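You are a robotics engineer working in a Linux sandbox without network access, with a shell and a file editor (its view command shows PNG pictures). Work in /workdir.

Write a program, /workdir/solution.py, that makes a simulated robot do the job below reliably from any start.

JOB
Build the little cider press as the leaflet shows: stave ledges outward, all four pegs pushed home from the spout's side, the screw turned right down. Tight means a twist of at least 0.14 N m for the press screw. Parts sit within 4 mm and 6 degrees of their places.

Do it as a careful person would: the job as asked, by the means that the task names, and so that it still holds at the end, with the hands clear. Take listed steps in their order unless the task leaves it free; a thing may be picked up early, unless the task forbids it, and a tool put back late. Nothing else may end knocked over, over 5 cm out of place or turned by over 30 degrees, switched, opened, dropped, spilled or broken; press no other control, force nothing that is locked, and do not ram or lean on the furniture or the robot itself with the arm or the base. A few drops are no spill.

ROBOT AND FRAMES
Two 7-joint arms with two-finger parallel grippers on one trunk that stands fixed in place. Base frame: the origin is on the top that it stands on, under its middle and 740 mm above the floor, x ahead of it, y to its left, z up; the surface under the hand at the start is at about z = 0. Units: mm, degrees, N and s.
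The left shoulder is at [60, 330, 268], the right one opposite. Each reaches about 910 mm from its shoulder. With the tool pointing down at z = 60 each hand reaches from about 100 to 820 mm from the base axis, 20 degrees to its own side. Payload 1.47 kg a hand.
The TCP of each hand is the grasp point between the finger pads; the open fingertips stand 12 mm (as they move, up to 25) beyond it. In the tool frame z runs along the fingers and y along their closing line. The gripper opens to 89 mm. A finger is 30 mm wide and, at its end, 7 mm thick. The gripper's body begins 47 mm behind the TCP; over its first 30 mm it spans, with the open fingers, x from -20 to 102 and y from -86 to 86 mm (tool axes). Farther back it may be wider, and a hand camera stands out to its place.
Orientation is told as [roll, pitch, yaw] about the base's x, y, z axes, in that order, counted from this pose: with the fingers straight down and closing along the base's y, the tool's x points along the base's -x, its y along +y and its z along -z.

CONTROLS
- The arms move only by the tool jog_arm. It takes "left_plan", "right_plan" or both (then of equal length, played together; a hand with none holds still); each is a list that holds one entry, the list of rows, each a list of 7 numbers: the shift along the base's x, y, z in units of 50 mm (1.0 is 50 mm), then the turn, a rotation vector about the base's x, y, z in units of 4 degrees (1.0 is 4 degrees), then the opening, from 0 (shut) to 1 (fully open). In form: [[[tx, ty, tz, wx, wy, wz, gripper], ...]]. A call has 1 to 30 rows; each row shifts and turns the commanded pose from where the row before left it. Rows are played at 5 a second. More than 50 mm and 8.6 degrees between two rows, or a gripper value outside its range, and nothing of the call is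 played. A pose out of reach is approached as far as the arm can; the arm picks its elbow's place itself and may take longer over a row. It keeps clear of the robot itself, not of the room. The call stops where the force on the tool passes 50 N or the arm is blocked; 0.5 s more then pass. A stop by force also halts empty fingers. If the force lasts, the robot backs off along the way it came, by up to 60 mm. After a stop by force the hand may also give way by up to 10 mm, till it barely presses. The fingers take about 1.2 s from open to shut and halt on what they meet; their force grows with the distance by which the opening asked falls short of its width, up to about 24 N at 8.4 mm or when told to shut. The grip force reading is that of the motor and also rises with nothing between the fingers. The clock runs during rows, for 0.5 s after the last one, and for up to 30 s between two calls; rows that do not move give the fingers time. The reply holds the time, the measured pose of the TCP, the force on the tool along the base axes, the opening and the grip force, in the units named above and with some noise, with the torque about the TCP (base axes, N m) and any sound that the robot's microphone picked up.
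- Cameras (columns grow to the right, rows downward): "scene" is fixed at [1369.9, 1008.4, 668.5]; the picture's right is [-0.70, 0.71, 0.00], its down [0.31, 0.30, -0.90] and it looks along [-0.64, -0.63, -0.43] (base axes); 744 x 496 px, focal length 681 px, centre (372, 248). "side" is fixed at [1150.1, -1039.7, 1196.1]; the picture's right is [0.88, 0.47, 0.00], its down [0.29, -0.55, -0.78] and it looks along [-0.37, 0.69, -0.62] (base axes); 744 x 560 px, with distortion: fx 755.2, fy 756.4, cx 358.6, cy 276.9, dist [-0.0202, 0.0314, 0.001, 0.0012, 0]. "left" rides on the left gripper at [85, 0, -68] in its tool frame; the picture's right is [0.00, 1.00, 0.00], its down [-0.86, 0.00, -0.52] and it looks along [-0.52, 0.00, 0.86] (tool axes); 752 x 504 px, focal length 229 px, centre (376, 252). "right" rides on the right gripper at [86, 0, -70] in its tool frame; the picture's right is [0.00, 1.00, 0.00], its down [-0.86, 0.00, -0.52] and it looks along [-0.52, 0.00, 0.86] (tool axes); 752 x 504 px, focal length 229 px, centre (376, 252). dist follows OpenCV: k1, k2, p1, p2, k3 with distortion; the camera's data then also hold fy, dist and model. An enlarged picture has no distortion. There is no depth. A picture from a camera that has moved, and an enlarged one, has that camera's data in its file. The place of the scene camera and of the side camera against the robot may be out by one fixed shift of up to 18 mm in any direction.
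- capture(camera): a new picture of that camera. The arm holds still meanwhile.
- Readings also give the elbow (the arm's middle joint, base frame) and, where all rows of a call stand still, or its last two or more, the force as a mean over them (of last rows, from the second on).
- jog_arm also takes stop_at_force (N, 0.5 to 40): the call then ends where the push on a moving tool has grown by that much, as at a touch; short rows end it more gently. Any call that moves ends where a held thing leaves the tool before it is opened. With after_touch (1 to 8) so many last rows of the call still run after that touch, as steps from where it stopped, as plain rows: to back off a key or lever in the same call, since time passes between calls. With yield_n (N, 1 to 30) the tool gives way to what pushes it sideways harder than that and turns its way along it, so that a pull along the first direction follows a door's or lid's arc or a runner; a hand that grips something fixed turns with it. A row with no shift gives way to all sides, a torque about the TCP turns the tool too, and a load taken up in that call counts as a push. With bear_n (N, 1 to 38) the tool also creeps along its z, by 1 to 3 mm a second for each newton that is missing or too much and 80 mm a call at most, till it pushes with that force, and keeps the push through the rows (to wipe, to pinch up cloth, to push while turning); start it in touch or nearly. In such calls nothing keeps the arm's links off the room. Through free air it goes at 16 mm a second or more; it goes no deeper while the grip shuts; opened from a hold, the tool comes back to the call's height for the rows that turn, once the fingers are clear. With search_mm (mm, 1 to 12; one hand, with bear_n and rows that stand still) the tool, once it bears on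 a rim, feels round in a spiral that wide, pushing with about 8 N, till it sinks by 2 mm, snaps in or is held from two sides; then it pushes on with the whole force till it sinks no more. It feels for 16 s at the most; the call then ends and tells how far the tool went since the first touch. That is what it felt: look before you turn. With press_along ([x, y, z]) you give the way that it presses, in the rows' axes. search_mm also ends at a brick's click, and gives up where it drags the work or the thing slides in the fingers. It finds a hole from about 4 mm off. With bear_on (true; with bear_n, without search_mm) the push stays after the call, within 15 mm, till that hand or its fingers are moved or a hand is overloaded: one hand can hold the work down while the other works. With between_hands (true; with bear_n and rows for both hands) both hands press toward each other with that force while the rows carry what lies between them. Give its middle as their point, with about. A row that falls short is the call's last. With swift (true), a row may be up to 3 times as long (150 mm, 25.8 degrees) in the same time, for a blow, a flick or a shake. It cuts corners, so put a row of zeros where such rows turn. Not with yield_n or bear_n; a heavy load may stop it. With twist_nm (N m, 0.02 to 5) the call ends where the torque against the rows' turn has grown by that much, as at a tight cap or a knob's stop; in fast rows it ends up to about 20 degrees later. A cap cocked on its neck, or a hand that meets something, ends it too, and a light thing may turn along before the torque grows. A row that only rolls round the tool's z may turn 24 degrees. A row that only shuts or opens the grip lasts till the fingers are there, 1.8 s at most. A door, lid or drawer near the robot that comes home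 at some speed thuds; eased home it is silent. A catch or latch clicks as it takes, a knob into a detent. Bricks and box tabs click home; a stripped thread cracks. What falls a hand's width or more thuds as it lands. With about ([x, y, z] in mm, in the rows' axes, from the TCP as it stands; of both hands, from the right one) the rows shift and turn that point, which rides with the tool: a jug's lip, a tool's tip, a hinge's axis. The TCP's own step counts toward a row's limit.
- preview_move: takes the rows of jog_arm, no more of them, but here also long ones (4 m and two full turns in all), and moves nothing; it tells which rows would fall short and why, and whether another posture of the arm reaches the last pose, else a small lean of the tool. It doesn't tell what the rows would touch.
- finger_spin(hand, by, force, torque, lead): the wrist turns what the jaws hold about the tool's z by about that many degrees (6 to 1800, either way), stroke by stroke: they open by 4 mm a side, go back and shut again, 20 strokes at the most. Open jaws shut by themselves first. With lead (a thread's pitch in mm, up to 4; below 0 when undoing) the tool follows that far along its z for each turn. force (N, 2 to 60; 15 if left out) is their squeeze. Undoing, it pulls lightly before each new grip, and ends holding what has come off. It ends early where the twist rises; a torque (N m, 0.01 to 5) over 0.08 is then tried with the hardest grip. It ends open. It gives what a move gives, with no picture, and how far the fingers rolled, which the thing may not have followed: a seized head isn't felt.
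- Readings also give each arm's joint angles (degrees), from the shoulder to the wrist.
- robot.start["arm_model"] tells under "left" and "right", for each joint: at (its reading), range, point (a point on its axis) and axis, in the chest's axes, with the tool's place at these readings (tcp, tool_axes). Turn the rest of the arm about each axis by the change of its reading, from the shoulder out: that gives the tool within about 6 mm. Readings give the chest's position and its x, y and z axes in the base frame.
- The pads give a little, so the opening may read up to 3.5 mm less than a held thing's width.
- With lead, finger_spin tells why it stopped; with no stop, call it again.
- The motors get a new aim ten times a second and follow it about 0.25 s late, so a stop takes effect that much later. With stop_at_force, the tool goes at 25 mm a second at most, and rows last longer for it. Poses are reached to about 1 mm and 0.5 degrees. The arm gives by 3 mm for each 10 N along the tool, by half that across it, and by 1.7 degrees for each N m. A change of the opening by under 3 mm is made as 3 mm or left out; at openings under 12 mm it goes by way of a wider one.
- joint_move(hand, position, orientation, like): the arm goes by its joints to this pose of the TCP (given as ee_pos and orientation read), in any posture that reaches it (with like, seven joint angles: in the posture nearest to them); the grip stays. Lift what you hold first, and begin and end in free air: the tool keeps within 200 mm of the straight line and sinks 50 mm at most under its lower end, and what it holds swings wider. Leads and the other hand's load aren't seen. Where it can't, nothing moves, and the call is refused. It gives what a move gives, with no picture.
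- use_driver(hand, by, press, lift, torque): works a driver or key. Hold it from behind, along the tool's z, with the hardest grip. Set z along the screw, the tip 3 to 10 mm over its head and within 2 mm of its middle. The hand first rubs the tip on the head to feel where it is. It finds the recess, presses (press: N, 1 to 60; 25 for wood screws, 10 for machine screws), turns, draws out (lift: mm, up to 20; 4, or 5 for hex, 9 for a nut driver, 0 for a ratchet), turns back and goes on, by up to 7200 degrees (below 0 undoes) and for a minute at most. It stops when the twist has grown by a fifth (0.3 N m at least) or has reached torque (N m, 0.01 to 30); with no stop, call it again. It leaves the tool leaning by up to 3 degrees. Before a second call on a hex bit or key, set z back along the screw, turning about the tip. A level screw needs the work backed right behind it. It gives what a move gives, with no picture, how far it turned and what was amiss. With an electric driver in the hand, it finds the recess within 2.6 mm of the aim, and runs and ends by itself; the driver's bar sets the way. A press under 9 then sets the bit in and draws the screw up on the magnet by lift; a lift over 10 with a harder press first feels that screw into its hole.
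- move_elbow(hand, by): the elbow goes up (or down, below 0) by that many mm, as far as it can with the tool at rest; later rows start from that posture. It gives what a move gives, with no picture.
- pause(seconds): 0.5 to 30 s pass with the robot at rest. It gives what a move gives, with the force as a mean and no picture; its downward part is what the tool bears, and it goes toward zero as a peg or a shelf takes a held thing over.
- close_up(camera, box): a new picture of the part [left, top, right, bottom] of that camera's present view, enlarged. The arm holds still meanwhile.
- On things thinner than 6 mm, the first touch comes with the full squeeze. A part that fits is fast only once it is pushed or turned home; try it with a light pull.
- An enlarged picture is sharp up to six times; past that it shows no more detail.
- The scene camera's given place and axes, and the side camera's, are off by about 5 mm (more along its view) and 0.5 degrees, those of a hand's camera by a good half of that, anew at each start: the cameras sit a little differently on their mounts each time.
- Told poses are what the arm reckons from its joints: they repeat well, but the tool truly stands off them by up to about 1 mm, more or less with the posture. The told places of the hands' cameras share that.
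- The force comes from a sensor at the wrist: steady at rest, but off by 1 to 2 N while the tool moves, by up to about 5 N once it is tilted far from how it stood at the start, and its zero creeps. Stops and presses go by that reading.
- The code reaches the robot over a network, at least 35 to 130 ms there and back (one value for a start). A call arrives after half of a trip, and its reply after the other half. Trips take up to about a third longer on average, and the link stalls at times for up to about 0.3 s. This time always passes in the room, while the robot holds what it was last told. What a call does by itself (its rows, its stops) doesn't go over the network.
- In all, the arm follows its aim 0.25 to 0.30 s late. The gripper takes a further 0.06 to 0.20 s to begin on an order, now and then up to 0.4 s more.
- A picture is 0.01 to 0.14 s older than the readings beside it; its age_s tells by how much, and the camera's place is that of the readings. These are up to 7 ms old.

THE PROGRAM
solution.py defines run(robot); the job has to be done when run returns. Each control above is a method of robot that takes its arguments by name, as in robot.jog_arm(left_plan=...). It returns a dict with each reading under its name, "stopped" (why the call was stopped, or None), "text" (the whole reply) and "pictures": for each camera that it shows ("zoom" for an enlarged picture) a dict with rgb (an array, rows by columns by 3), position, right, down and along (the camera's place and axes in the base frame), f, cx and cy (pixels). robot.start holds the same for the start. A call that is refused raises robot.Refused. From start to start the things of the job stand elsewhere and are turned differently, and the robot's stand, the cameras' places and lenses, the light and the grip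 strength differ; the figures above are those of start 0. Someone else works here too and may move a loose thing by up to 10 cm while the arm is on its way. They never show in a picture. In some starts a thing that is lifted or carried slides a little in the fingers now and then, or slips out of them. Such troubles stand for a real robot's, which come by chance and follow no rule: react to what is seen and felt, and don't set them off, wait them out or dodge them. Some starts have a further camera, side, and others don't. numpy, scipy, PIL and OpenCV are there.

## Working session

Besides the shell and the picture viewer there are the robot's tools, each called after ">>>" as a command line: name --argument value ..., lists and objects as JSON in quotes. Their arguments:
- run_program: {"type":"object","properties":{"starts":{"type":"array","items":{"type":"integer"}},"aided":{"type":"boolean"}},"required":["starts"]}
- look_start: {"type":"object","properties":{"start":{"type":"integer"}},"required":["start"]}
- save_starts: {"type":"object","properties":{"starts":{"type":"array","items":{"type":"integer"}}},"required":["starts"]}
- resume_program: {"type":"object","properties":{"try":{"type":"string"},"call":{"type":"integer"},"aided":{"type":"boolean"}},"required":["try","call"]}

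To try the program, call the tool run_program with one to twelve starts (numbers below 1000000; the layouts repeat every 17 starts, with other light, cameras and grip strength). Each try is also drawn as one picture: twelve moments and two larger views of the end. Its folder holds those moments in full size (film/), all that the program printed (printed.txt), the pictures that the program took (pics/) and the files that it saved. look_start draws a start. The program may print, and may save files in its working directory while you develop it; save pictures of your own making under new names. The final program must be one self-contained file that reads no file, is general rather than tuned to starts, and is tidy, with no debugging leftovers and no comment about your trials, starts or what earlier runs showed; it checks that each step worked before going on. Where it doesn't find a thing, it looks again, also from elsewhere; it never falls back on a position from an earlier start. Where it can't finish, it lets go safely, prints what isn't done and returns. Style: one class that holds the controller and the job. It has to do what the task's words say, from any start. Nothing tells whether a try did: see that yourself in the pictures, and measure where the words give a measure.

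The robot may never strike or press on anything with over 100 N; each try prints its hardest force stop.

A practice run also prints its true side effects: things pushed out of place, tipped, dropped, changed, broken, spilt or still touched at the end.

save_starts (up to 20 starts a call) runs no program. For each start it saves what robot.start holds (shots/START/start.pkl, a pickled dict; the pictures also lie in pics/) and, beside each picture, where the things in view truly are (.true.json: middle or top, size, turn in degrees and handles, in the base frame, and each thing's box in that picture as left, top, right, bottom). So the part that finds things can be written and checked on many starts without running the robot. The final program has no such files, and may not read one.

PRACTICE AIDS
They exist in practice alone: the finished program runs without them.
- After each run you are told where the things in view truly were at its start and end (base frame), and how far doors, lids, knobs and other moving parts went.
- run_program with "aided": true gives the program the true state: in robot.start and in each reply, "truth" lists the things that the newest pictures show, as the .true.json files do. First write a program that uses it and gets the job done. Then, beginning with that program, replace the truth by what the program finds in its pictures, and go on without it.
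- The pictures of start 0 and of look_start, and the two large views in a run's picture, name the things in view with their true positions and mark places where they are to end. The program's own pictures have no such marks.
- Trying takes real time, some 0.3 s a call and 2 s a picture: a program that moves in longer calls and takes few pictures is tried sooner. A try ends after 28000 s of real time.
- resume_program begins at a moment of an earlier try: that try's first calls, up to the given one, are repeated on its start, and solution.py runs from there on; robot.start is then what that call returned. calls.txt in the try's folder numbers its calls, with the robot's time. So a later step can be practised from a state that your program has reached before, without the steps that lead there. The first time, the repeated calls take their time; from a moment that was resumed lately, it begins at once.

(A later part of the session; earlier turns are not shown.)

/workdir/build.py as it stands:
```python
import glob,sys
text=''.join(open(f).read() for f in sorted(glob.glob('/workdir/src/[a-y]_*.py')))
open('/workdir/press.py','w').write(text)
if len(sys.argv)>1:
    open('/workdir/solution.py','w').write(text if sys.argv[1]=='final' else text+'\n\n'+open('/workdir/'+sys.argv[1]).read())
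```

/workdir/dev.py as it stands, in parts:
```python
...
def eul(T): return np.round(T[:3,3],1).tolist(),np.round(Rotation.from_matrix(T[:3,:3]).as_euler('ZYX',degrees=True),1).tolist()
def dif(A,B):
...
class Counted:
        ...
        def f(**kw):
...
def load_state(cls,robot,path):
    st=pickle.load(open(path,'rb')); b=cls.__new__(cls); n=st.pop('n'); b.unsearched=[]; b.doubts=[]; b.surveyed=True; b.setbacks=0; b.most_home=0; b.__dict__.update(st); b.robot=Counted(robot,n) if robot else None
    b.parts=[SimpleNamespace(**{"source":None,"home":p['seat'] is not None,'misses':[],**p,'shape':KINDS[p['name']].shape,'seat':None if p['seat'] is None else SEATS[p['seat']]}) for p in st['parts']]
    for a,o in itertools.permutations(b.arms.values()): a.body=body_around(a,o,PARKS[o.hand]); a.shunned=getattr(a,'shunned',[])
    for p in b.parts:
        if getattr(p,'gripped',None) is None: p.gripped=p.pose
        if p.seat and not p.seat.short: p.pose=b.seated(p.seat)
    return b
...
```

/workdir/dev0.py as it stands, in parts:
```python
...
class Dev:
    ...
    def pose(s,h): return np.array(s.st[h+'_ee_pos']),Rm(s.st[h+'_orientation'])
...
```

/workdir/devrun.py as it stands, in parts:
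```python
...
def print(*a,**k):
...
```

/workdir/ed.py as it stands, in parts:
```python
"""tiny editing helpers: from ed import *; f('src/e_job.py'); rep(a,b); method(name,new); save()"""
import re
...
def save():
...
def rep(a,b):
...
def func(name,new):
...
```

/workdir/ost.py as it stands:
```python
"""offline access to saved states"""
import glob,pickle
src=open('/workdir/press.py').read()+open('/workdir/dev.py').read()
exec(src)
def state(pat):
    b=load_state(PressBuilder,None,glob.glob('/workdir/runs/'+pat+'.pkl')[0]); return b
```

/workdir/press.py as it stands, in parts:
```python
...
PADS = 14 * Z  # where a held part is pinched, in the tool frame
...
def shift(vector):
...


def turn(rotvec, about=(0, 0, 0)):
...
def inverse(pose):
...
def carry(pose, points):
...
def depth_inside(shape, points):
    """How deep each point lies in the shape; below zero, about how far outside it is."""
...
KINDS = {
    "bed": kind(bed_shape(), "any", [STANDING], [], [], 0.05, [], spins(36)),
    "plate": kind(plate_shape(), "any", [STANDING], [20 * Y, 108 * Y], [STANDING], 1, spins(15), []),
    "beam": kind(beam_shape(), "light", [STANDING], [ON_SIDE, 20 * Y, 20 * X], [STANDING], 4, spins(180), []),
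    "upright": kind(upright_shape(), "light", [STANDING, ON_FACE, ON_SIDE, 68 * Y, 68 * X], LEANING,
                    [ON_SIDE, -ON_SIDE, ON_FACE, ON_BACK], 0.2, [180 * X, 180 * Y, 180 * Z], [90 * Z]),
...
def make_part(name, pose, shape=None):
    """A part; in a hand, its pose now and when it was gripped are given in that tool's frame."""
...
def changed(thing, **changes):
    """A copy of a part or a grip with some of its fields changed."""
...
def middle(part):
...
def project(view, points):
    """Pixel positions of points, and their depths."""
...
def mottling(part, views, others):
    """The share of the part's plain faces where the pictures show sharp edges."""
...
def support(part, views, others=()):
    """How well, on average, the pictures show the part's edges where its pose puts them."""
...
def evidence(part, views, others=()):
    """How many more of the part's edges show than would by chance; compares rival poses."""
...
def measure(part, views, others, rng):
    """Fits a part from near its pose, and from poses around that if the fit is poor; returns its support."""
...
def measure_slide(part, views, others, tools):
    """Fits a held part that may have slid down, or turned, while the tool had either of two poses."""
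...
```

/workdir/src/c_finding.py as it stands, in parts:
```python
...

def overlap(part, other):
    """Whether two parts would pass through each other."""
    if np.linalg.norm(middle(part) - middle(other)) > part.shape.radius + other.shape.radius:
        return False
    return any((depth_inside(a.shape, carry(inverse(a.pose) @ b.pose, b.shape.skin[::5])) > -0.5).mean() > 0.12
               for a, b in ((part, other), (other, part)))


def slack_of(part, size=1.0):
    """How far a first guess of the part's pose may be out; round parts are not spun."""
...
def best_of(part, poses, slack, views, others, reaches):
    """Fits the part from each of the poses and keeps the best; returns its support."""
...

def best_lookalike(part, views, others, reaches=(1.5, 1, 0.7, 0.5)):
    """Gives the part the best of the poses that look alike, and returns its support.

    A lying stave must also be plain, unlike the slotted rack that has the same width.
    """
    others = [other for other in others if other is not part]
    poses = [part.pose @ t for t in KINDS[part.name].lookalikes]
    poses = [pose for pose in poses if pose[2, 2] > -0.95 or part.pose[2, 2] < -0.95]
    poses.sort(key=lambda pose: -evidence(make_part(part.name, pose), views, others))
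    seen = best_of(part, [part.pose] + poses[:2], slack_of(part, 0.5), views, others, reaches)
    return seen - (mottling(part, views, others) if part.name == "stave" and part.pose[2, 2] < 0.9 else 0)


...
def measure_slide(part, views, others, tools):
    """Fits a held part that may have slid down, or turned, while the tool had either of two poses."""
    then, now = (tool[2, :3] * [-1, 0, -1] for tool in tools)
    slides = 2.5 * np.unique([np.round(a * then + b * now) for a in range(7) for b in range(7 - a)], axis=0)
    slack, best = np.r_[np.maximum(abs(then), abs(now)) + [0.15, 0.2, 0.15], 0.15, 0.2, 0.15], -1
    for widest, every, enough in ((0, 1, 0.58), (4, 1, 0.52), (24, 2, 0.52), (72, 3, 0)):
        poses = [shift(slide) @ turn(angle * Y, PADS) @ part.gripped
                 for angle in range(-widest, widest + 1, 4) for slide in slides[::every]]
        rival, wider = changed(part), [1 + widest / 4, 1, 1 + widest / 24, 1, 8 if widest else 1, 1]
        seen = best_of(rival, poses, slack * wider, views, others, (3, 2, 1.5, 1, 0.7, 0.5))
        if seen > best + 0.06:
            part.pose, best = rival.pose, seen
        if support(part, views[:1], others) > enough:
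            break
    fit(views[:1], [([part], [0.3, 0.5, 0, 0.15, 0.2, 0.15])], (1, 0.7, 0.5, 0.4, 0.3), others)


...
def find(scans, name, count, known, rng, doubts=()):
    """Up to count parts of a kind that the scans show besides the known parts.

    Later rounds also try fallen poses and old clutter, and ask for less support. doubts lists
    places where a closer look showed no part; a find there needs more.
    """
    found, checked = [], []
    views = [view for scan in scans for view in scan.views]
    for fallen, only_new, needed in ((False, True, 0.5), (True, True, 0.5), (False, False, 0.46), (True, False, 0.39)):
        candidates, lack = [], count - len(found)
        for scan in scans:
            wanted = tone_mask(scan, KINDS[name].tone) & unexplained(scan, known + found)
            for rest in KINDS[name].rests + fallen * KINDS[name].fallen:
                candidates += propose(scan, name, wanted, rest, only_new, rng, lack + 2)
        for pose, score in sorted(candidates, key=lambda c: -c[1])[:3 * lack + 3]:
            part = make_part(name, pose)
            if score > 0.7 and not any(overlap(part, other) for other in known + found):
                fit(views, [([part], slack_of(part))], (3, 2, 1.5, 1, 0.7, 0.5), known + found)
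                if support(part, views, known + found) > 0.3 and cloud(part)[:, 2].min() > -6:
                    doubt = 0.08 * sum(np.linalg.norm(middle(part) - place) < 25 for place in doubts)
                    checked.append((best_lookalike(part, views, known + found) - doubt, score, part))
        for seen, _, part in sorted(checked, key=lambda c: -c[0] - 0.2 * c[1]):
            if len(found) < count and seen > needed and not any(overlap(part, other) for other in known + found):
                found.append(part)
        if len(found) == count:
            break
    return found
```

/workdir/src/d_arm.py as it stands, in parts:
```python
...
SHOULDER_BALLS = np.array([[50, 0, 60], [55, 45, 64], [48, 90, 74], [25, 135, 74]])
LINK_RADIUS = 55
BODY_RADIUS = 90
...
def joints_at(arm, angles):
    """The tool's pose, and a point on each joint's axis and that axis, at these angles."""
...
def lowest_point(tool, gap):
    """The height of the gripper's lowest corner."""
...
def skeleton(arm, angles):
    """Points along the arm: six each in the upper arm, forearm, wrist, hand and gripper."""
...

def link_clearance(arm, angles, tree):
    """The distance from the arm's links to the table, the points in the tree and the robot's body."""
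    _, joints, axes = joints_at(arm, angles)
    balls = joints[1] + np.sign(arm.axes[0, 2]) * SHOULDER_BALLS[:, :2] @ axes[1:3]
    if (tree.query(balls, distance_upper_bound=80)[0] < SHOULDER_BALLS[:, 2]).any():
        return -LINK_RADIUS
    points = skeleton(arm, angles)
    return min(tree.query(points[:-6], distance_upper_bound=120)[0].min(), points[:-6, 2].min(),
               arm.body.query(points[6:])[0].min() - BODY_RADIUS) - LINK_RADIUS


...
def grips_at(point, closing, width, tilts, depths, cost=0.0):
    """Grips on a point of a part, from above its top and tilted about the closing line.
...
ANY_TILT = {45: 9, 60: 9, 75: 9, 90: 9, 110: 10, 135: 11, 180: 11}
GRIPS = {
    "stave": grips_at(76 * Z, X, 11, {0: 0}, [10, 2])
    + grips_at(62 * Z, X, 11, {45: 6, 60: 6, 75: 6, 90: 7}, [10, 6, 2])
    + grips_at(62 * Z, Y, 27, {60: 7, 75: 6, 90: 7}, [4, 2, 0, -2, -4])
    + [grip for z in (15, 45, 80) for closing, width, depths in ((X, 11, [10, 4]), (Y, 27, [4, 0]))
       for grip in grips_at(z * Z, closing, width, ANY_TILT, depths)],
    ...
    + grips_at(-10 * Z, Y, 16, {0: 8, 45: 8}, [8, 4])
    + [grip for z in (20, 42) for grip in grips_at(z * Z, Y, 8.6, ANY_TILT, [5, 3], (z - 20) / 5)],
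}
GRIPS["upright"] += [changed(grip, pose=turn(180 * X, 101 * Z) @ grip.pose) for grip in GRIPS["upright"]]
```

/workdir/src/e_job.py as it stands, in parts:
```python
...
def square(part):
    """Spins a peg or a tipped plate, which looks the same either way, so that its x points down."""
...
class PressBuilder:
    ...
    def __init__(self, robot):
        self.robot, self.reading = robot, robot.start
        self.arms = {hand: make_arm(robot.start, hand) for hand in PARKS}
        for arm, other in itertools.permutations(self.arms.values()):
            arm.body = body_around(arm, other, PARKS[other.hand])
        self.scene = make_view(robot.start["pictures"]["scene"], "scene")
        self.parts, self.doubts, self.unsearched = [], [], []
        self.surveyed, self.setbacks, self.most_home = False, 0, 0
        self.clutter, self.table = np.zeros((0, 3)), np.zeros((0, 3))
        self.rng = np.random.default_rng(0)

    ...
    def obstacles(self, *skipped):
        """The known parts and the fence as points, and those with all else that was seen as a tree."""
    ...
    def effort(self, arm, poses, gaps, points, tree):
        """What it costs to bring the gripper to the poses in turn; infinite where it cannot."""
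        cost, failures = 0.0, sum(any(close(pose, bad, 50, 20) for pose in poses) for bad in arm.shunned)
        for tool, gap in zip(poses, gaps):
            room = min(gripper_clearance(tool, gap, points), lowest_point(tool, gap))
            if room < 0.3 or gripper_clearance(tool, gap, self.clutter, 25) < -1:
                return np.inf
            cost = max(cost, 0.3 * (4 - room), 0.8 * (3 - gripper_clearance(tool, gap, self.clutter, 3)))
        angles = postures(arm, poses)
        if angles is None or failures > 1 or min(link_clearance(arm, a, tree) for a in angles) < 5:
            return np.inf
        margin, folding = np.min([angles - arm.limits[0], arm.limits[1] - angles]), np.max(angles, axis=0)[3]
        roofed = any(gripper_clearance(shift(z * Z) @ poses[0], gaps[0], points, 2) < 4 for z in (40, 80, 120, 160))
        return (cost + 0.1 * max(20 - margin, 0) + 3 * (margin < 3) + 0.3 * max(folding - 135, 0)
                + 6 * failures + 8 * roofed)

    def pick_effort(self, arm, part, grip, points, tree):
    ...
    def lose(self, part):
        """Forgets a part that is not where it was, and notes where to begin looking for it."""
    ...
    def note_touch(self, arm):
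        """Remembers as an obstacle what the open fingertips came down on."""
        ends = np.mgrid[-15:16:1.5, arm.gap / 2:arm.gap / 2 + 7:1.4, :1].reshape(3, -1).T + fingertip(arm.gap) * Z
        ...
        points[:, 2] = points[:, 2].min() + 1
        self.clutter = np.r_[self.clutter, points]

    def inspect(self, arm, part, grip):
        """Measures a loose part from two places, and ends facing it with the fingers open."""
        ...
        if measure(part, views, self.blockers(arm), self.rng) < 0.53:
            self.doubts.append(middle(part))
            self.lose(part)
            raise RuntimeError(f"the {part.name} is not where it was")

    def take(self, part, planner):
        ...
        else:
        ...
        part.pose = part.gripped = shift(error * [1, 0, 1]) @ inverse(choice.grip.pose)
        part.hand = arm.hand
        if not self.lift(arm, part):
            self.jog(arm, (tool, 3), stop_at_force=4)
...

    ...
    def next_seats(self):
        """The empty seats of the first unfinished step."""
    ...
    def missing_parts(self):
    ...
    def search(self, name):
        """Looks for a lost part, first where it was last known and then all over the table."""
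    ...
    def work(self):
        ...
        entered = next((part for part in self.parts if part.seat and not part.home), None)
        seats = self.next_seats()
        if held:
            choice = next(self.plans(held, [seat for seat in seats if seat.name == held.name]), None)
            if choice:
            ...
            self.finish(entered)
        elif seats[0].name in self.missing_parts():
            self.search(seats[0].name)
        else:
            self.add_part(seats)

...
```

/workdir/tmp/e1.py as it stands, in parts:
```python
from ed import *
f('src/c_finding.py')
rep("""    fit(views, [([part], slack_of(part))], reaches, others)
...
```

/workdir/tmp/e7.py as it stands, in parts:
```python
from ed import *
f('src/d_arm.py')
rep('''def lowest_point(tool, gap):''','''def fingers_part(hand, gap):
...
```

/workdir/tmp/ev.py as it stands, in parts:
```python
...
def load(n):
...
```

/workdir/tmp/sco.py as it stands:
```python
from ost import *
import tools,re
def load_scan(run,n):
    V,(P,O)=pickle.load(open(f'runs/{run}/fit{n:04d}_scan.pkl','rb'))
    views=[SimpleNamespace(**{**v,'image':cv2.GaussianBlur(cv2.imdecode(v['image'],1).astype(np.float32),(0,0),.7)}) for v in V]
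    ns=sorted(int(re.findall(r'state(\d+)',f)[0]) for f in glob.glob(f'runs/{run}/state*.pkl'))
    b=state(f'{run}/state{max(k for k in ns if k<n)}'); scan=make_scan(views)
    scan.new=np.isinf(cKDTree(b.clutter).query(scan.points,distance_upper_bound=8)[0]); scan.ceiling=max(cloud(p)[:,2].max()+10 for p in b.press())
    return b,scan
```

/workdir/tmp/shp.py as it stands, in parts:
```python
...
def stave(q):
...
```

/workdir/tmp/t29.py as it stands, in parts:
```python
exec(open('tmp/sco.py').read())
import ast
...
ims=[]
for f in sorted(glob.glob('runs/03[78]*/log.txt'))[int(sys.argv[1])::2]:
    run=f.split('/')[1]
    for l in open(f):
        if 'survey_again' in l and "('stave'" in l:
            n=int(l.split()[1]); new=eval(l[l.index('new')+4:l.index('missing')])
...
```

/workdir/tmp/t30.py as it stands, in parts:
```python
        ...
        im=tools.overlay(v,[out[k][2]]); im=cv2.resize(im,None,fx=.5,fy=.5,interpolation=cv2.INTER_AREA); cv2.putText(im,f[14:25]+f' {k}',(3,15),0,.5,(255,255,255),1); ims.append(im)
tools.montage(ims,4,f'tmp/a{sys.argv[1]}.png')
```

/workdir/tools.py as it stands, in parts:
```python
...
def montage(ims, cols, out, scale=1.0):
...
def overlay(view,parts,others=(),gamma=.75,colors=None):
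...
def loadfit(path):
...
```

```bash
cd /workdir && cp -r src tmp/src_038 && cat > tmp/e40.py <<'EOF'
from ed import *
f('src/c_finding.py')
func('overlap','''
def overlap(part, other):
    """Whether the part would pass through the other, even if it lay a little higher."""
    if np.linalg.norm(middle(part) - middle(other)) > part.shape.radius + other.shape.radius:
        return False
    sunk = lambda a, b: (depth_inside(a.shape, carry(inverse(a.pose) @ b.pose, b.shape.skin[::5])) > -0.5).mean()
    return all(max(sunk(trial, other), sunk(other, trial)) > 0.12
               for trial in (part, changed(part, pose=shift(3 * Z) @ part.pose)))
''')
func('best_lookalike','''
def fit_fallen_stave(stave, views, others):
    """Finds which way round a fallen stave lies, and returns its support.

    Its ends must show and its faces be plain, unlike the table's seams and the slotted rack.
    """
    poses = [stave.pose @ flip @ shift(z * Z)
             for flip in [np.eye(4), *KINDS["stave"].lookalikes] for z in range(-15, 16, 5)]
    seen = best_of(stave, poses, slack_of(stave, 0.7), views, others, (2, 1.5, 1, 0.7, 0.5, 0.3))
    across = abs(stave.shape.tangents[:, 2]) < 0.5
    ends = changed(stave.shape, **{field: getattr(stave.shape, field)[across]
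                                   for field in ("points", "tangents", "normals", "smooth")})
    return min(seen, support(changed(stave, shape=ends), views, others) + 0.23) - mottling(stave, views, others)


def best_lookalike(part, views, others, reaches=(1.5, 1, 0.7, 0.5)):
    """Gives the part the best of the poses that look alike, and returns its support."""
    others = [other for other in others if other is not part]
    if part.name == "stave" and part.pose[2, 2] < 0.9:
        return fit_fallen_stave(part, views, others)
    poses = [part.pose @ t for t in KINDS[part.name].lookalikes]
    poses = [pose for pose in poses if pose[2, 2] > -0.95 or part.pose[2, 2] < -0.95]
    poses.sort(key=lambda pose: -evidence(make_part(part.name, pose), views, others))
    return best_of(part, [part.pose] + poses[:2], slack_of(part, 0.5), views, others, reaches)
''')
rep('''    slides = 2.5 * np.unique([np.round(a * then + b * now) for a in range(7) for b in range(7 - a)], axis=0)
''','''    slides = np.unique([np.round(a * then + b * now) for a in range(7) for b in range(7 - a)], axis=0)
''')
rep('''    for widest, every, enough in ((0, 1, 0.58), (4, 1, 0.52), (24, 2, 0.52), (72, 3, 0)):
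        poses = [shift(slide) @ turn(angle * Y, PADS) @ part.gripped
''','''    for widest, stride, every, enough in ((0, 2.5, 1, 0.58), (4, 2.5, 1, 0.52), (24, 2.5, 2, 0.52),
                                          (4, 6, 1, 0.52), (72, 2.5, 3, 0)):
        poses = [shift(stride * slide) @ turn(angle * Y, PADS) @ part.gripped
''')
f('src/d_arm.py')
func('link_clearance','''
def shoulder_clearance(arm, angles, tree):
    """The distance from the housing beside the shoulder to the points in the tree."""
    _, joints, axes = joints_at(arm, angles)
    balls = joints[1] + np.sign(arm.axes[0, 2]) * SHOULDER_BALLS[:, :2] @ axes[1:3]
    return (tree.query(balls, distance_upper_bound=100)[0] - SHOULDER_BALLS[:, 2]).min()


def link_clearance(arm, angles, tree):
    """The distance from the arm's links to the table, the points in the tree and the robot's body."""
    if shoulder_clearance(arm, angles, tree) < 0:
        return -LINK_RADIUS
    points = skeleton(arm, angles)
    return min(tree.query(points[:-6], distance_upper_bound=120)[0].min(), points[:-6, 2].min(),
               arm.body.query(points[6:])[0].min() - BODY_RADIUS) - LINK_RADIUS
''')
rep('''    + [grip for z in (20, 42) for grip in grips_at(z * Z, Y, 8.6, ANY_TILT, [5, 3], (z - 20) / 5)],
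''','''    + [grip for z in (20, 42) for grip in grips_at(z * Z, Y, 8.6, ANY_TILT, [5, 3], (z - 20) / 5)]
    + [changed(grip, pose=turn(-90 * Y) @ grip.pose)
       for y in (0, -8, 8) for grip in grips_at(17 * X + y * Y, X, 74, {0: 11, 25: 12}, [3, 1.5], abs(y) / 8)],
''')
f('src/e_job.py')
rep('''        self.clutter, self.table = np.zeros((0, 3)), np.zeros((0, 3))
''','''        self.clutter, self.felt, self.table = np.zeros((3, 0, 3))
''')
rep('''        for scan in scans:
            other = scan.sure''','''        self.clutter = np.r_[self.clutter, self.felt]
        for scan in scans:
            other = scan.sure''')
rep('''        self.clutter = np.r_[self.clutter, points]

''','''        self.clutter, self.felt = np.r_[self.clutter, points], np.r_[self.felt, points]

''')
rep('''                self.doubts.append(middle(part))
                self.lose(part)
                raise RuntimeError(f"the {part.name} cannot be gripped")''','''                self.doubts.append(middle(part))
                self.felt = self.felt[:0]
                self.lose(part)
                raise RuntimeError(f"the {part.name} cannot be gripped")''')
rep('''        part.hand = arm.hand
        if not self.lift''','''        part.hand, self.felt = arm.hand, self.felt[:0]
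        if not self.lift''')
rep('''        roofed = any(''','''        tight = max(10 - min(shoulder_clearance(arm, a, tree) for a in angles), 0)
        roofed = any(''')
rep('''+ 6 * failures + 8 * roofed)''','''+ 6 * failures + 8 * roofed + tight)''')
rep('''        seats = self.next_seats()
        if held:''','''        seats = self.next_seats()
        lost = [name for name in self.missing_parts() if self.unsearched or any(seat.name == name for seat in seats)]
        if held:''')
rep('''        elif seats[0].name in self.missing_parts():
            self.search(seats[0].name)
''','''        elif lost:
            self.search(lost[0])
''')
save()
EOF
./p tmp/e40.py && sed -i 's/b.unsearched=\[\]; b.doubts=\[\]/b.felt=np.zeros((0,3)); b.unsearched=[]; b.doubts=[]/' dev.py && ./p build.py && cat > tmp/t31.py <<'EOF'
from ost import *
b=state('038_start157/state1186')
for p in b.parts:
    if p.name=='peg' and not p.seat:
        square(p); print(eul(p.pose),len(p.misses))
        points,tree=b.obstacles(p)
        for g in GRIPS['peg']:
            c=min(b.pick_effort(a,p,g,points,tree) for a in b.arms.values())
            if np.isfinite(c) and g.width>70: print('  ',g.width,round(g.cost,1),round(c,1),eul(g.pose),round(lowest_point(p.pose@g.pose,82),1))
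EOF
./p tmp/t31.py | head -50
```

```text
([673.2, 399.3, 7.9], [-109.8, 85.8, 180.0]) 1
   74 11.0 3.2 ([-14.4, 0.0, 17.0], [90.0, 0.0, 90.0]) 3.7
   74 11.6 2.0 ([-15.9, 0.0, 17.0], [90.0, 0.0, 90.0]) 5.2
   74 11.0 2.9 ([-14.4, 0.0, 17.0], [-90.0, 0.0, -90.0]) 3.7
   74 11.6 1.7 ([-15.9, 0.0, 17.0], [-90.0, 0.0, -90.0]) 5.2
   74 12.0 3.2 ([-14.4, -8.0, 17.0], [90.0, 0.0, 90.0]) 3.7
   74 12.6 2.0 ([-15.9, -8.0, 17.0], [90.0, 0.0, 90.0]) 5.2
   74 12.0 2.9 ([-14.4, -8.0, 17.0], [-90.0, 0.0, -90.0]) 3.7
   74 12.6 1.7 ([-15.9, -8.0, 17.0], [-90.0, 0.0, -90.0]) 5.2
   74 12.0 3.1 ([-14.4, 8.0, 17.0], [90.0, 0.0, 90.0]) 3.7
   74 12.6 1.9 ([-15.9, 8.0, 17.0], [90.0, 0.0, 90.0]) 5.2
   74 12.0 2.9 ([-14.4, 8.0, 17.0], [-90.0, 0.0, -90.0]) 3.7
   74 12.6 1.7 ([-15.9, 8.0, 17.0], [-90.0, 0.0, -90.0]) 5.2
([611.7, 443.1, 24.7], [-6.4, 86.9, -180.0]) 0
   74 11.0 0.0 ([-14.4, 0.0, 17.0], [90.0, 0.0, 90.0]) 21.7
   74 11.6 0.0 ([-15.9, 0.0, 17.0], [90.0, 0.0, 90.0]) 23.2
   74 11.0 0.0 ([-14.4, 0.0, 17.0], [-90.0, 0.0, -90.0]) 21.7
   74 11.6 0.0 ([-15.9, 0.0, 17.0], [-90.0, 0.0, -90.0]) 23.2
   74 12.0 0.0 ([-14.4, -8.0, 17.0], [90.0, 0.0, 90.0]) 21.7
   74 12.6 0.0 ([-15.9, -8.0, 17.0], [90.0, 0.0, 90.0]) 23.2
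   74 12.0 0.0 ([-14.4, -8.0, 17.0], [-90.0, 0.0, -90.0]) 21.7
   74 12.6 0.0 ([-15.9, -8.0, 17.0], [-90.0, 0.0, -90.0]) 23.2
   74 12.0 0.0 ([-14.4, 8.0, 17.0], [90.0, 0.0, 90.0]) 21.7
   74 12.6 0.0 ([-15.9, 8.0, 17.0], [90.0, 0.0, 90.0]) 23.2
   74 12.0 0.0 ([-14.4, 8.0, 17.0], [-90.0, 0.0, -90.0]) 21.7
   74 12.6 0.0 ([-15.9, 8.0, 17.0], [-90.0, 0.0, -90.0]) 23.2
```

```bash
cd /workdir && sed -i 's/X, 74, {0: 11, 25: 12}, \[3, 1.5\]/X, 74, {0: 11}, [3, 1.5]/' src/d_arm.py && ./p build.py && cat > tmp/t32.py <<'EOF'
exec(open('tmp/sco.py').read())
import time
def P(p,e): 
    T=shift(p); T[:3,:3]=Rotation.from_euler('ZYX',e,degrees=True).as_matrix(); return T
ims=[]
for f in sorted(glob.glob('runs/03[78]*/log.txt'))[int(sys.argv[1])::2]:
    run=f.split('/')[1]
    for l in open(f):
        if 'survey_again' in l and "('stave'" in l:
            n=int(l.split()[1]); new=eval(l[l.index('new')+4:l.index('missing')])
            V,_=pickle.load(open(f'runs/{run}/fit{n:04d}_scan.pkl','rb')); views=[SimpleNamespace(**{**v,'image':cv2.GaussianBlur(cv2.imdecode(v['image'],1).astype(np.float32),(0,0),.7)}) for v in V]
            for nm,(p,e),s in new:
                q=make_part('stave',P(p,e))
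                if nm!='stave' or q.pose[2,2]>.9: continue
                t=time.time(); s2=fit_fallen_stave(q,views,[]); t=time.time()-t
                u=project(views[0],middle(q)[None])[0][0].astype(int); im=np.pad(tools.overlay(views[0],[q]),((90,90),(90,90),(0,0)))[max(u[1],0):u[1]+180,max(u[0],0):u[0]+180].copy(); cv2.putText(im,f'{run[9:]} {s:.2f} {s2:.2f} {t:.0f}s',(3,15),0,.5,(255,255,255),1); ims.append(im)
tools.montage(ims,8,f'tmp/a{sys.argv[1]}.png')
EOF
(./p tmp/t32.py 0 & ./p tmp/t32.py 1; wait) 2>&1 | tail; ./p -c "
import tools,numpy as np
from PIL import Image
tools.montage([np.array(Image.open(f'tmp/a{k}.png')) for k in (0,1)],1,'tmp/m1.png')"
```

```text
(no output)
```

View /workdir/tmp/m1.png

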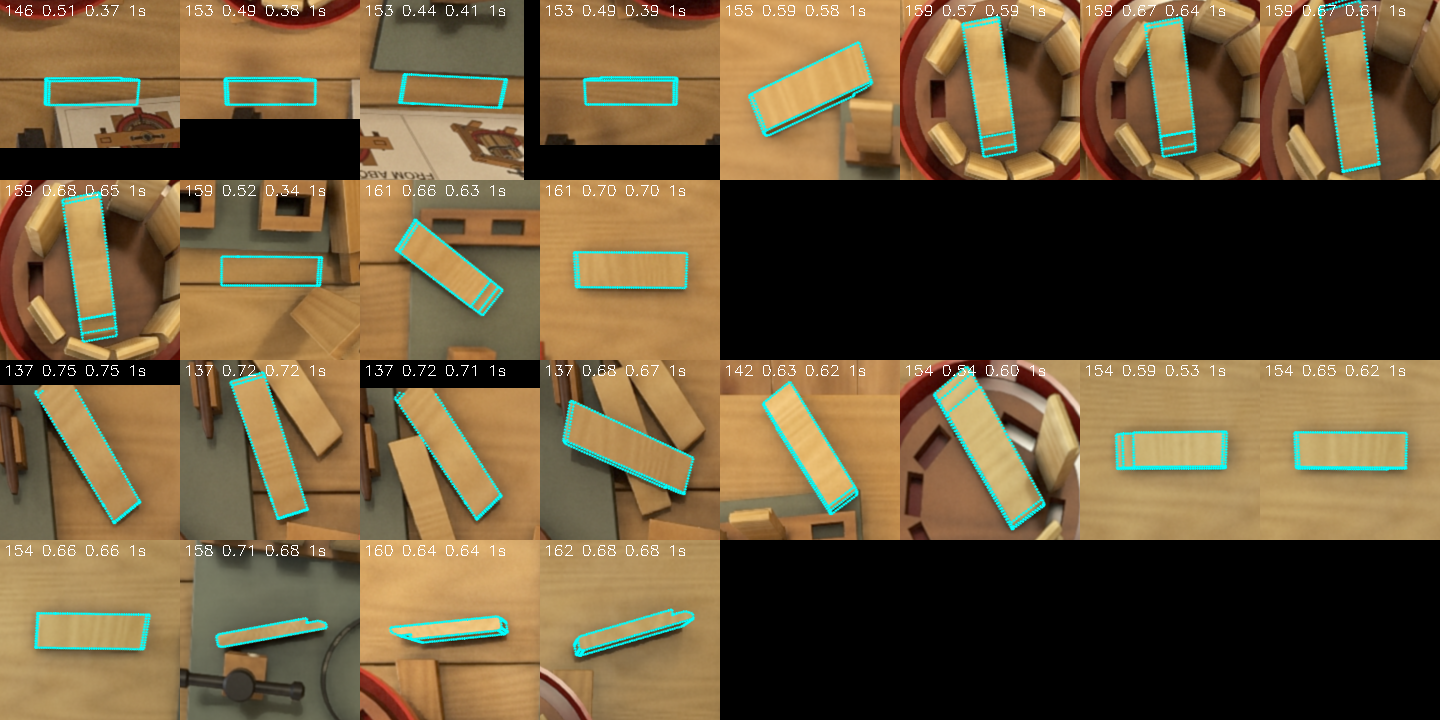

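```bash
cd /workdir && cat > tmp/t33.py <<'EOF'
import tools,glob,numpy as np,time,sys,re,pickle
from press import *
np.set_printoptions(suppress=True,linewidth=200,precision=2)
for f in sorted(glob.glob('runs/03[678]_start*/fit*_inspect.pkl'))[int(sys.argv[1])::2]:
    _,(PP,_)=pickle.load(open(f,'rb'))
    if PP[0][0]!='stave' or PP[0][1][2,2]>.9: continue
    V,P,O=tools.loadfit(f[5:]); p=P[0]; s0=support(p,V,O); p.pose=p.before
    t=time.time(); s=measure(p,V,O,np.random.default_rng(0)); print(f[9:25],round(s0,2),round(s,2),round(support(p,V,O),2),round(mottling(p,V,O),2),round(time.time()-t))
EOF
(./p tmp/t33.py 0 & ./p tmp/t33.py 1; wait) 2>&1 | sort | head -60
```

```text
start142/fit0142 0.76 0.76 0.76 0.0 1
start146/fit0366 0.46 0.38 0.53 0.07 3
start153/fit0414 0.48 0.48 0.52 0.0 3
start153/fit0441 0.53 0.38 0.58 0.01 3
start153/fit0587 0.37 0.37 0.39 0.01 3
start154/fit0220 0.63 0.7 0.7 0.0 1
start154/fit0241 0.55 0.65 0.65 0.0 1
start154/fit0405 0.63 0.64 0.64 0.0 3
start154/fit0437 0.69 0.69 0.69 0.0 1
start154/fit0447 0.17 0.2 0.2 0.0 3
start154/fit0463 0.69 0.67 0.69 0.02 1
start154/fit0468 0.68 0.68 0.68 0.0 1
start155/fit0250 0.71 0.66 0.71 0.0 1
start155/fit0271 0.65 0.64 0.65 0.01 1
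start157/fit0350 0.45 0.4 0.45 0.05 3
start158/fit0367 0.73 0.73 0.73 0.0 2
start160/fit0376 0.71 0.71 0.71 0.0 1
start161/fit0370 0.65 0.65 0.65 0.0 1
start161/fit0406 0.69 0.68 0.69 0.02 1
start162/fit0433 0.75 0.72 0.75 0.02 1
```

```bash
cd /workdir && sed -i 's/views, others) + 0.23) - mottling/views, others) + 0.2) - mottling/' src/c_finding.py && ./p build.py && ls runs/038_start154/fit06[3-6]*held* runs/038_start157/fit*held* | head -50 | tr '\n' ' '; grep -h "fit held upright" runs/038_start154/log.txt runs/038_start157/log.txt | head -20
```

```text
runs/038_start154/fit0640_held.pkl runs/038_start154/fit0650_held.pkl runs/038_start154/fit0659_held.pkl runs/038_start154/fit0668_held.pkl runs/038_start157/fit0158_held.pkl runs/038_start157/fit0167_held.pkl runs/038_start157/fit0191_held.pkl runs/038_start157/fit0215_held.pkl runs/038_start157/fit0239_held.pkl runs/038_start157/fit0263_held.pkl runs/038_start157/fit0287_held.pkl runs/038_start157/fit0313_held.pkl runs/038_start157/fit0337_held.pkl runs/038_start157/fit0478_held.pkl runs/038_start157/fit0506_held.pkl runs/038_start157/fit0531_held.pkl runs/038_start157/fit0578_held.pkl runs/038_start157/fit0624_held.pkl runs/038_start157/fit0634_held.pkl runs/038_start157/fit0643_held.pkl runs/038_start157/fit0653_held.pkl runs/038_start157/fit0663_held.pkl runs/038_start157/fit0673_held.pkl runs/038_start157/fit0683_held.pkl runs/038_start157/fit0692_held.pkl runs/038_start157/fit0701_held.pkl runs/038_start157/fit0711_held.pkl runs/038_start157/fit0721_held.pkl runs/038_start157/fit0730_held.pkl runs/038_start157/fit0739_held.pkl runs/038_start157/fit0748_held.pkl runs/038_start157/fit0758_held.pkl runs/038_start157/fit0767_held.pkl runs/038_start157/fit0777_held.pkl runs/038_start157/fit0801_held.pkl runs/038_start157/fit0811_held.pkl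 runs/038_start157/fit0821_held.pkl runs/038_start157/fit0831_held.pkl runs/038_start157/fit0840_held.pkl runs/038_start157/fit0849_held.pkl runs/038_start157/fit0868_held.pkl runs/038_start157/fit0878_held.pkl runs/038_start157/fit0897_held.pkl runs/038_start157/fit0907_held.pkl runs/038_start157/fit0917_held.pkl runs/038_start157/fit0926_held.pkl runs/038_start157/fit0936_held.pkl runs/038_start157/fit0946_held.pkl runs/038_start157/fit0955_held.pkl runs/038_start157/fit0964_held.pkl #  fit held upright [ 0.3   0.11 -0.32  0.13  0.29 -0.09] s0.64/0.60 4s
#  fit held upright [10.96  0.02  8.88  0.02 -0.07 -0.02] s0.50/0.45 19s
#  fit held upright [11.22  0.01  8.49  0.13  0.04 -0.16] s0.49/0.48 27s
#  fit held upright [11.54 -0.19  8.67  0.17  0.15 -0.18] s0.48/0.50 29s
#  fit held upright [11.35 -0.31  8.89  0.26  1.   -0.3 ] s0.48/0.44 20s
#  fit held upright [12.11 -0.24  9.81  0.22  1.83 -0.26] s0.44/0.47 23s
#  fit held upright [11.31 -0.26  9.57  0.18  1.68 -0.19] s0.47/0.50 24s
#  fit held upright [11.11 -0.18  8.9   0.18  2.16 -0.2 ] s0.48/0.49 19s
#  fit held upright [10.79 -0.42  7.99  0.14  2.13 -0.15] s0.42/0.49 25s
#  fit held upright [10.62 -0.2   8.67  0.2   3.08 -0.22] s0.47/0.45 23s
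#  fit held upright [11.68 -0.17  9.3   0.21  2.83 -0.23] s0.48/0.48 20s
#  fit held upright [11.76  0.08  9.75  0.04  2.68  0.02] s0.50/0.48 17s
#  fit held upright [11.01 -0.49  8.96  0.15  2.94 -0.13] s0.37/0.51 12s
#  fit held upright [11.21 -0.17  8.29  0.22  4.05 -0.26] s0.46/0.50 10s
#  fit held upright [11.75 -0.3   9.76  0.26  3.58 -0.27] s0.47/0.49 26s
#  fit held upright [11.52 -0.08 10.15  0.15  4.15 -0.16] s0.50/0.46 24s
#  fit held upright [10.77 -0.53  9.5   0.1   3.87 -0.1 ] s0.37/0.46 20s
#  fit held upright [11.33 -0.52  9.56  0.11  4.82 -0.12] s0.34/0.46 25s
#  fit held upright [12.92  0.13  9.18  0.02  3.75 -0.  ] s0.50/0.48 13s
#  fit held upright [12.74  0.06 10.1   0.08  3.75 -0.08] s0.50/0.47 13s
```

```bash
cd /workdir && cat > tmp/t34.py <<'EOF'
from ost import *
import tools
ims=[]
for run,ns in (('038_start154',(640,659)),('038_start157',(624,653))):
    sts=sorted(int(re.findall(r'state(\d+)',f)[0]) for f in glob.glob(f'runs/{run}/state*.pkl')) if (re:=__import__('re')) else 0
    for n in ns:
        V,P,O=tools.loadfit(f'{run}/fit{n:04d}_held.pkl'); p=P[0]
        s=next(k for k in sts if k>n); b=state(f'{run}/state{s}'); h=[q for q in b.parts if q.hand]
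        if not h: print('no held',run,s); continue
        h=h[0]; p.gripped=p.before; t=time.time()
        measure_slide(p,V,[o for o in O if o is not p],[h.source.pose@inverse(h.gripped),V[0].tools[p.hand]])
        print(run,n,dif(shift(14*Z),p.pose@inverse(p.gripped)@shift(14*Z)),[round(support(p,[v],O),2) for v in V],round(time.time()-t))
        ims+=[cv2.resize(tools.overlay(v,[p],O),(376,252),interpolation=cv2.INTER_AREA) for v in V]
tools.montage(ims,4,'tmp/m1.png')
EOF
./p tmp/t34.py 2>&1 | tail
```

```text
038_start154 640 [10.95  0.01  8.87  0.02 -0.07 -0.01] [np.float64(0.51), np.float64(0.45)] 6
038_start154 659 [11.53 -0.18  8.66  0.17  0.16 -0.19] [np.float64(0.48), np.float64(0.5)] 6
038_start157 624 [ 9.79  0.61 22.17 -0.41 -0.05  0.14] [np.float64(0.64), np.float64(0.4)] 10
038_start157 653 [ 9.85 -0.01 22.83  0.02  0.18 -0.09] [np.float64(0.62), np.float64(0.53)] 6
```

View /workdir/tmp/m1.png

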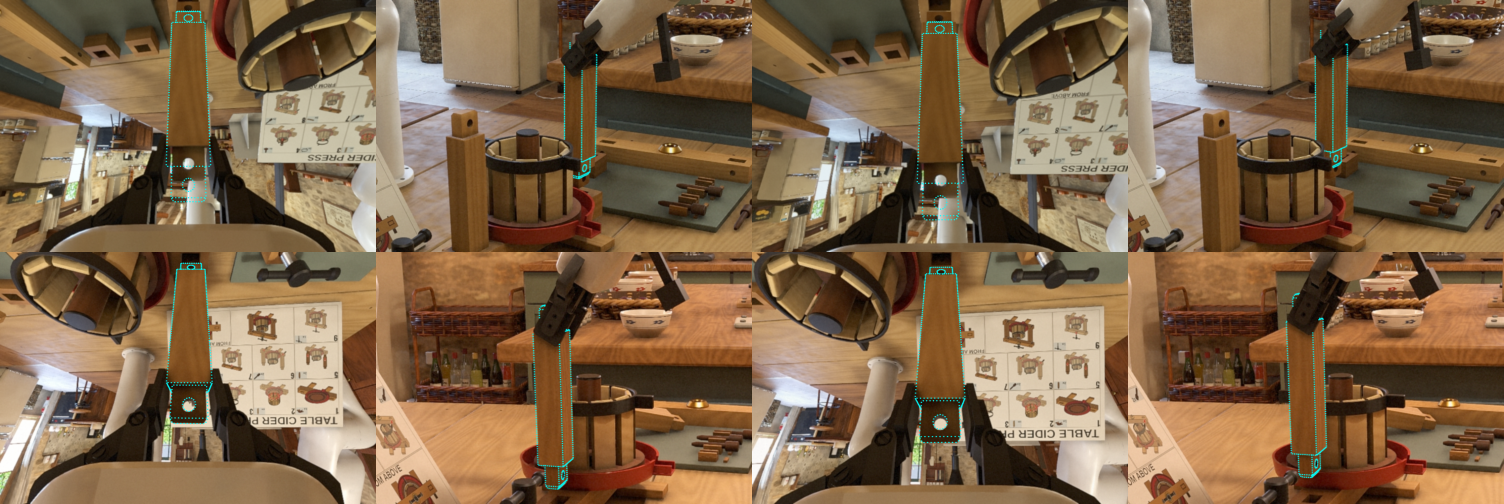

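```bash
cd /workdir && mv devx.py tmp/devx_drop038.py && echo '{}' > cfg.json && ./p build.py final && awk 'length>120{print FILENAME": "FNR": "length}' solution.py; ./p -m pyflakes solution.py 2>&1 | head; ./p - <<'EOF'
import re,ast
s=open('/workdir/solution.py').read(); t=ast.parse(s)
names=[n.name for n in ast.walk(t) if isinstance(n,ast.FunctionDef)]+[x.id for n in t.body if isinstance(n,ast.Assign) for y in n.targets for x in ast.walk(y) if isinstance(x,ast.Name)]
print([n for n in names if len(re.findall(r'\b'+n+r'\b',s))<2])
EOF
sed -n 1,150p solution.py
```

```text
python3.13: No module named pyflakes
['run', '__init__']
"""Builds the table cider press in the leaflet's order.

Parts are found by stereo from the hand cameras and measured by fitting their edges to
pictures. Poses are 4 x 4 matrices, lengths are in mm and angles in degrees.
"""

import heapq
import itertools
from types import SimpleNamespace

import cv2
import numpy as np
from scipy import ndimage
from scipy.spatial import ConvexHull, cKDTree
from scipy.spatial.transform import Rotation

X, Y, Z = np.eye(3)
PADS = 14 * Z  # where a held part is pinched, in the tool frame


# ---------------------------------------------------------------------------- geometry

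def unit(v):
    return v / np.maximum(np.linalg.norm(v, axis=-1, keepdims=True), 1e-9)


def shift(vector):
    pose = np.eye(4)
    pose[:3, 3] = vector
    return pose


def turn(rotvec, about=(0, 0, 0)):
    pose = np.eye(4)
    pose[:3, :3] = cv2.Rodrigues(np.radians(np.asarray(rotvec, float)))[0]
    pose[:3, 3] = about - pose[:3, :3] @ about
    return pose


def inverse(pose):
    return np.linalg.inv(pose)


def carry(pose, points):
    return np.asarray(points, float) @ pose[:3, :3].T + pose[:3, 3]


def turn_between(start, end):
    """The rotation vector, in base axes, that leads from one pose to another."""
    return Rotation.from_matrix(end[:3, :3] @ start[:3, :3].T).as_rotvec(degrees=True)


def angle_between(a, b):
    return float(np.degrees(np.arccos(np.clip(unit(a) @ unit(b), -1, 1))))


def heading(vector):
    return float(np.degrees(np.arctan2(vector[1], vector[0])))


def level(angle):
    """The level unit vector with that heading."""
    return turn(angle * Z)[:3, 0]


def box(x0, x1, y0, y1, z0, z1):
    return np.array(list(itertools.product((x0, x1), (y0, y1), (z0, z1))), float)


def rectangle(x0, x1, y0, y1, z):
    return np.array([[x0, y0, z], [x1, y0, z], [x1, y1, z], [x0, y1, z]], float)


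def lathe(profile, sides=32, axis=2):
    """Corners of a turned body; the profile lists (radius, place along the axis)."""
    angles = (np.arange(sides) + 0.5) * 2 * np.pi / sides
    circle = np.c_[np.cos(angles), np.sin(angles)] * 2 / (1 + np.cos(np.pi / sides))
    points = np.concatenate([np.c_[r * circle, np.full(sides, z)] for r, z in profile])
    return np.roll(points, axis - 2, axis=1)


def extrude(profile, half_width):
    return np.array([[x, y, z] for x, z in profile for y in (-half_width, half_width)], float)


# ------------------------------------------------------------------------------ shapes

def edge_samples(a, b, normal, other_normal, smooth, step):
    """Rows of (point, tangent, the two face normals, whether it shows only in outline)."""
    count = max(1, round(np.linalg.norm(b - a) / step))
    return [np.r_[a + (k + 0.5) / count * (b - a), unit(b - a), normal, other_normal, smooth]
            for k in range(count)]


def make_shape(solids, outlines=(), plain=(), step=3.0):
    """A shape of convex solids, of outlines and of plain solids whose edges are not used.

    An outline is (corners, normal); a normal of 1 or -1 points away from or towards the z axis.
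    """
    rng = np.random.default_rng(0)
    rows, planes, skins = [], [], []
    for index, corners in enumerate([*solids, *plain]):
        hull = ConvexHull(corners)
        normals = hull.equations[:, :3]
        planes.append(np.unique(hull.equations.round(5), axis=0))
        a, b, c = corners[hull.simplices].transpose(1, 0, 2)
        areas = np.linalg.norm(np.cross(b - a, c - a), axis=1)
        faces = rng.choice(len(areas), int(hull.area / step ** 2) + 1, p=areas / areas.sum())
        weights = rng.dirichlet(np.ones(3), len(faces))
        skins.append(np.c_[np.einsum("nk,nkd->nd", weights, corners[hull.simplices[faces]]),
                           normals[faces]])
        if index >= len(solids):
            continue
        for face, (triangle, neighbours) in enumerate(zip(hull.simplices, hull.neighbors)):
            for corner, neighbour in enumerate(neighbours):
                flatness = normals[face] @ normals[neighbour]
                if neighbour > face and flatness < 0.99995:
                    rows += edge_samples(*corners[np.delete(triangle, corner)], normals[face],
                                         normals[neighbour], flatness > 0.96, step)
    for corners, normal in outlines:
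        for a, b in zip(corners, np.roll(corners, -1, axis=0)):
            facing = normal if np.ndim(normal) else normal * unit((a + b) * [1, 1, 0])
            rows += edge_samples(a, b, facing, facing, False, step)
    rows, skin = np.array(rows), np.concatenate(skins)
    shape = SimpleNamespace(planes=planes)
    inside = lambda u, v: depth_inside(shape, rows[:, :3] + u * rows[:, 6:9] + v * rows[:, 9:12]) > 0.05
    flush = (inside(0.5, -0.5) | inside(-0.5, 0.5)) & ~inside(0.5, 0.5)
    rows = rows[(depth_inside(shape, rows[:, :3]) < 0.2) & ~(flush & (rows[:, 12] == 0)
                                                            & (rows[:, 6:9] != rows[:, 9:12]).any(1))]
    skin = skin[depth_inside(shape, skin[:, :3] + 0.3 * skin[:, 3:]) < 0]
    shape.points, shape.tangents = rows[:, :3], rows[:, 3:6]
    shape.normals, shape.smooth = rows[:, 6:12].reshape(-1, 2, 3), rows[:, 12] > 0
    shape.skin, shape.skin_normals = skin[:, :3], skin[:, 3:]
    shape.cloud = np.r_[shape.skin, shape.points[~shape.smooth]]
    shape.middle = (shape.cloud.min(0) + shape.cloud.max(0)) / 2
    shape.radius = np.linalg.norm(shape.cloud - shape.middle, axis=1).max()
    return shape


def depth_inside(shape, points):
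    """How deep each point lies in the shape; below zero, about how far outside it is."""
    return np.max([-(points @ p[:, :3].T + p[:, 3]).max(1) for p in shape.planes], axis=0)


def hidden(shape, eye, points):
    """Which of the points the shape hides from the eye, all in the shape's frame."""
    result = np.zeros(len(points), bool)
    for planes in shape.planes:
        near = points @ planes[:, :3].T + planes[:, 3] + 0.3
        slope = planes[:, :3] @ eye + planes[:, 3] + 0.3 - near
```

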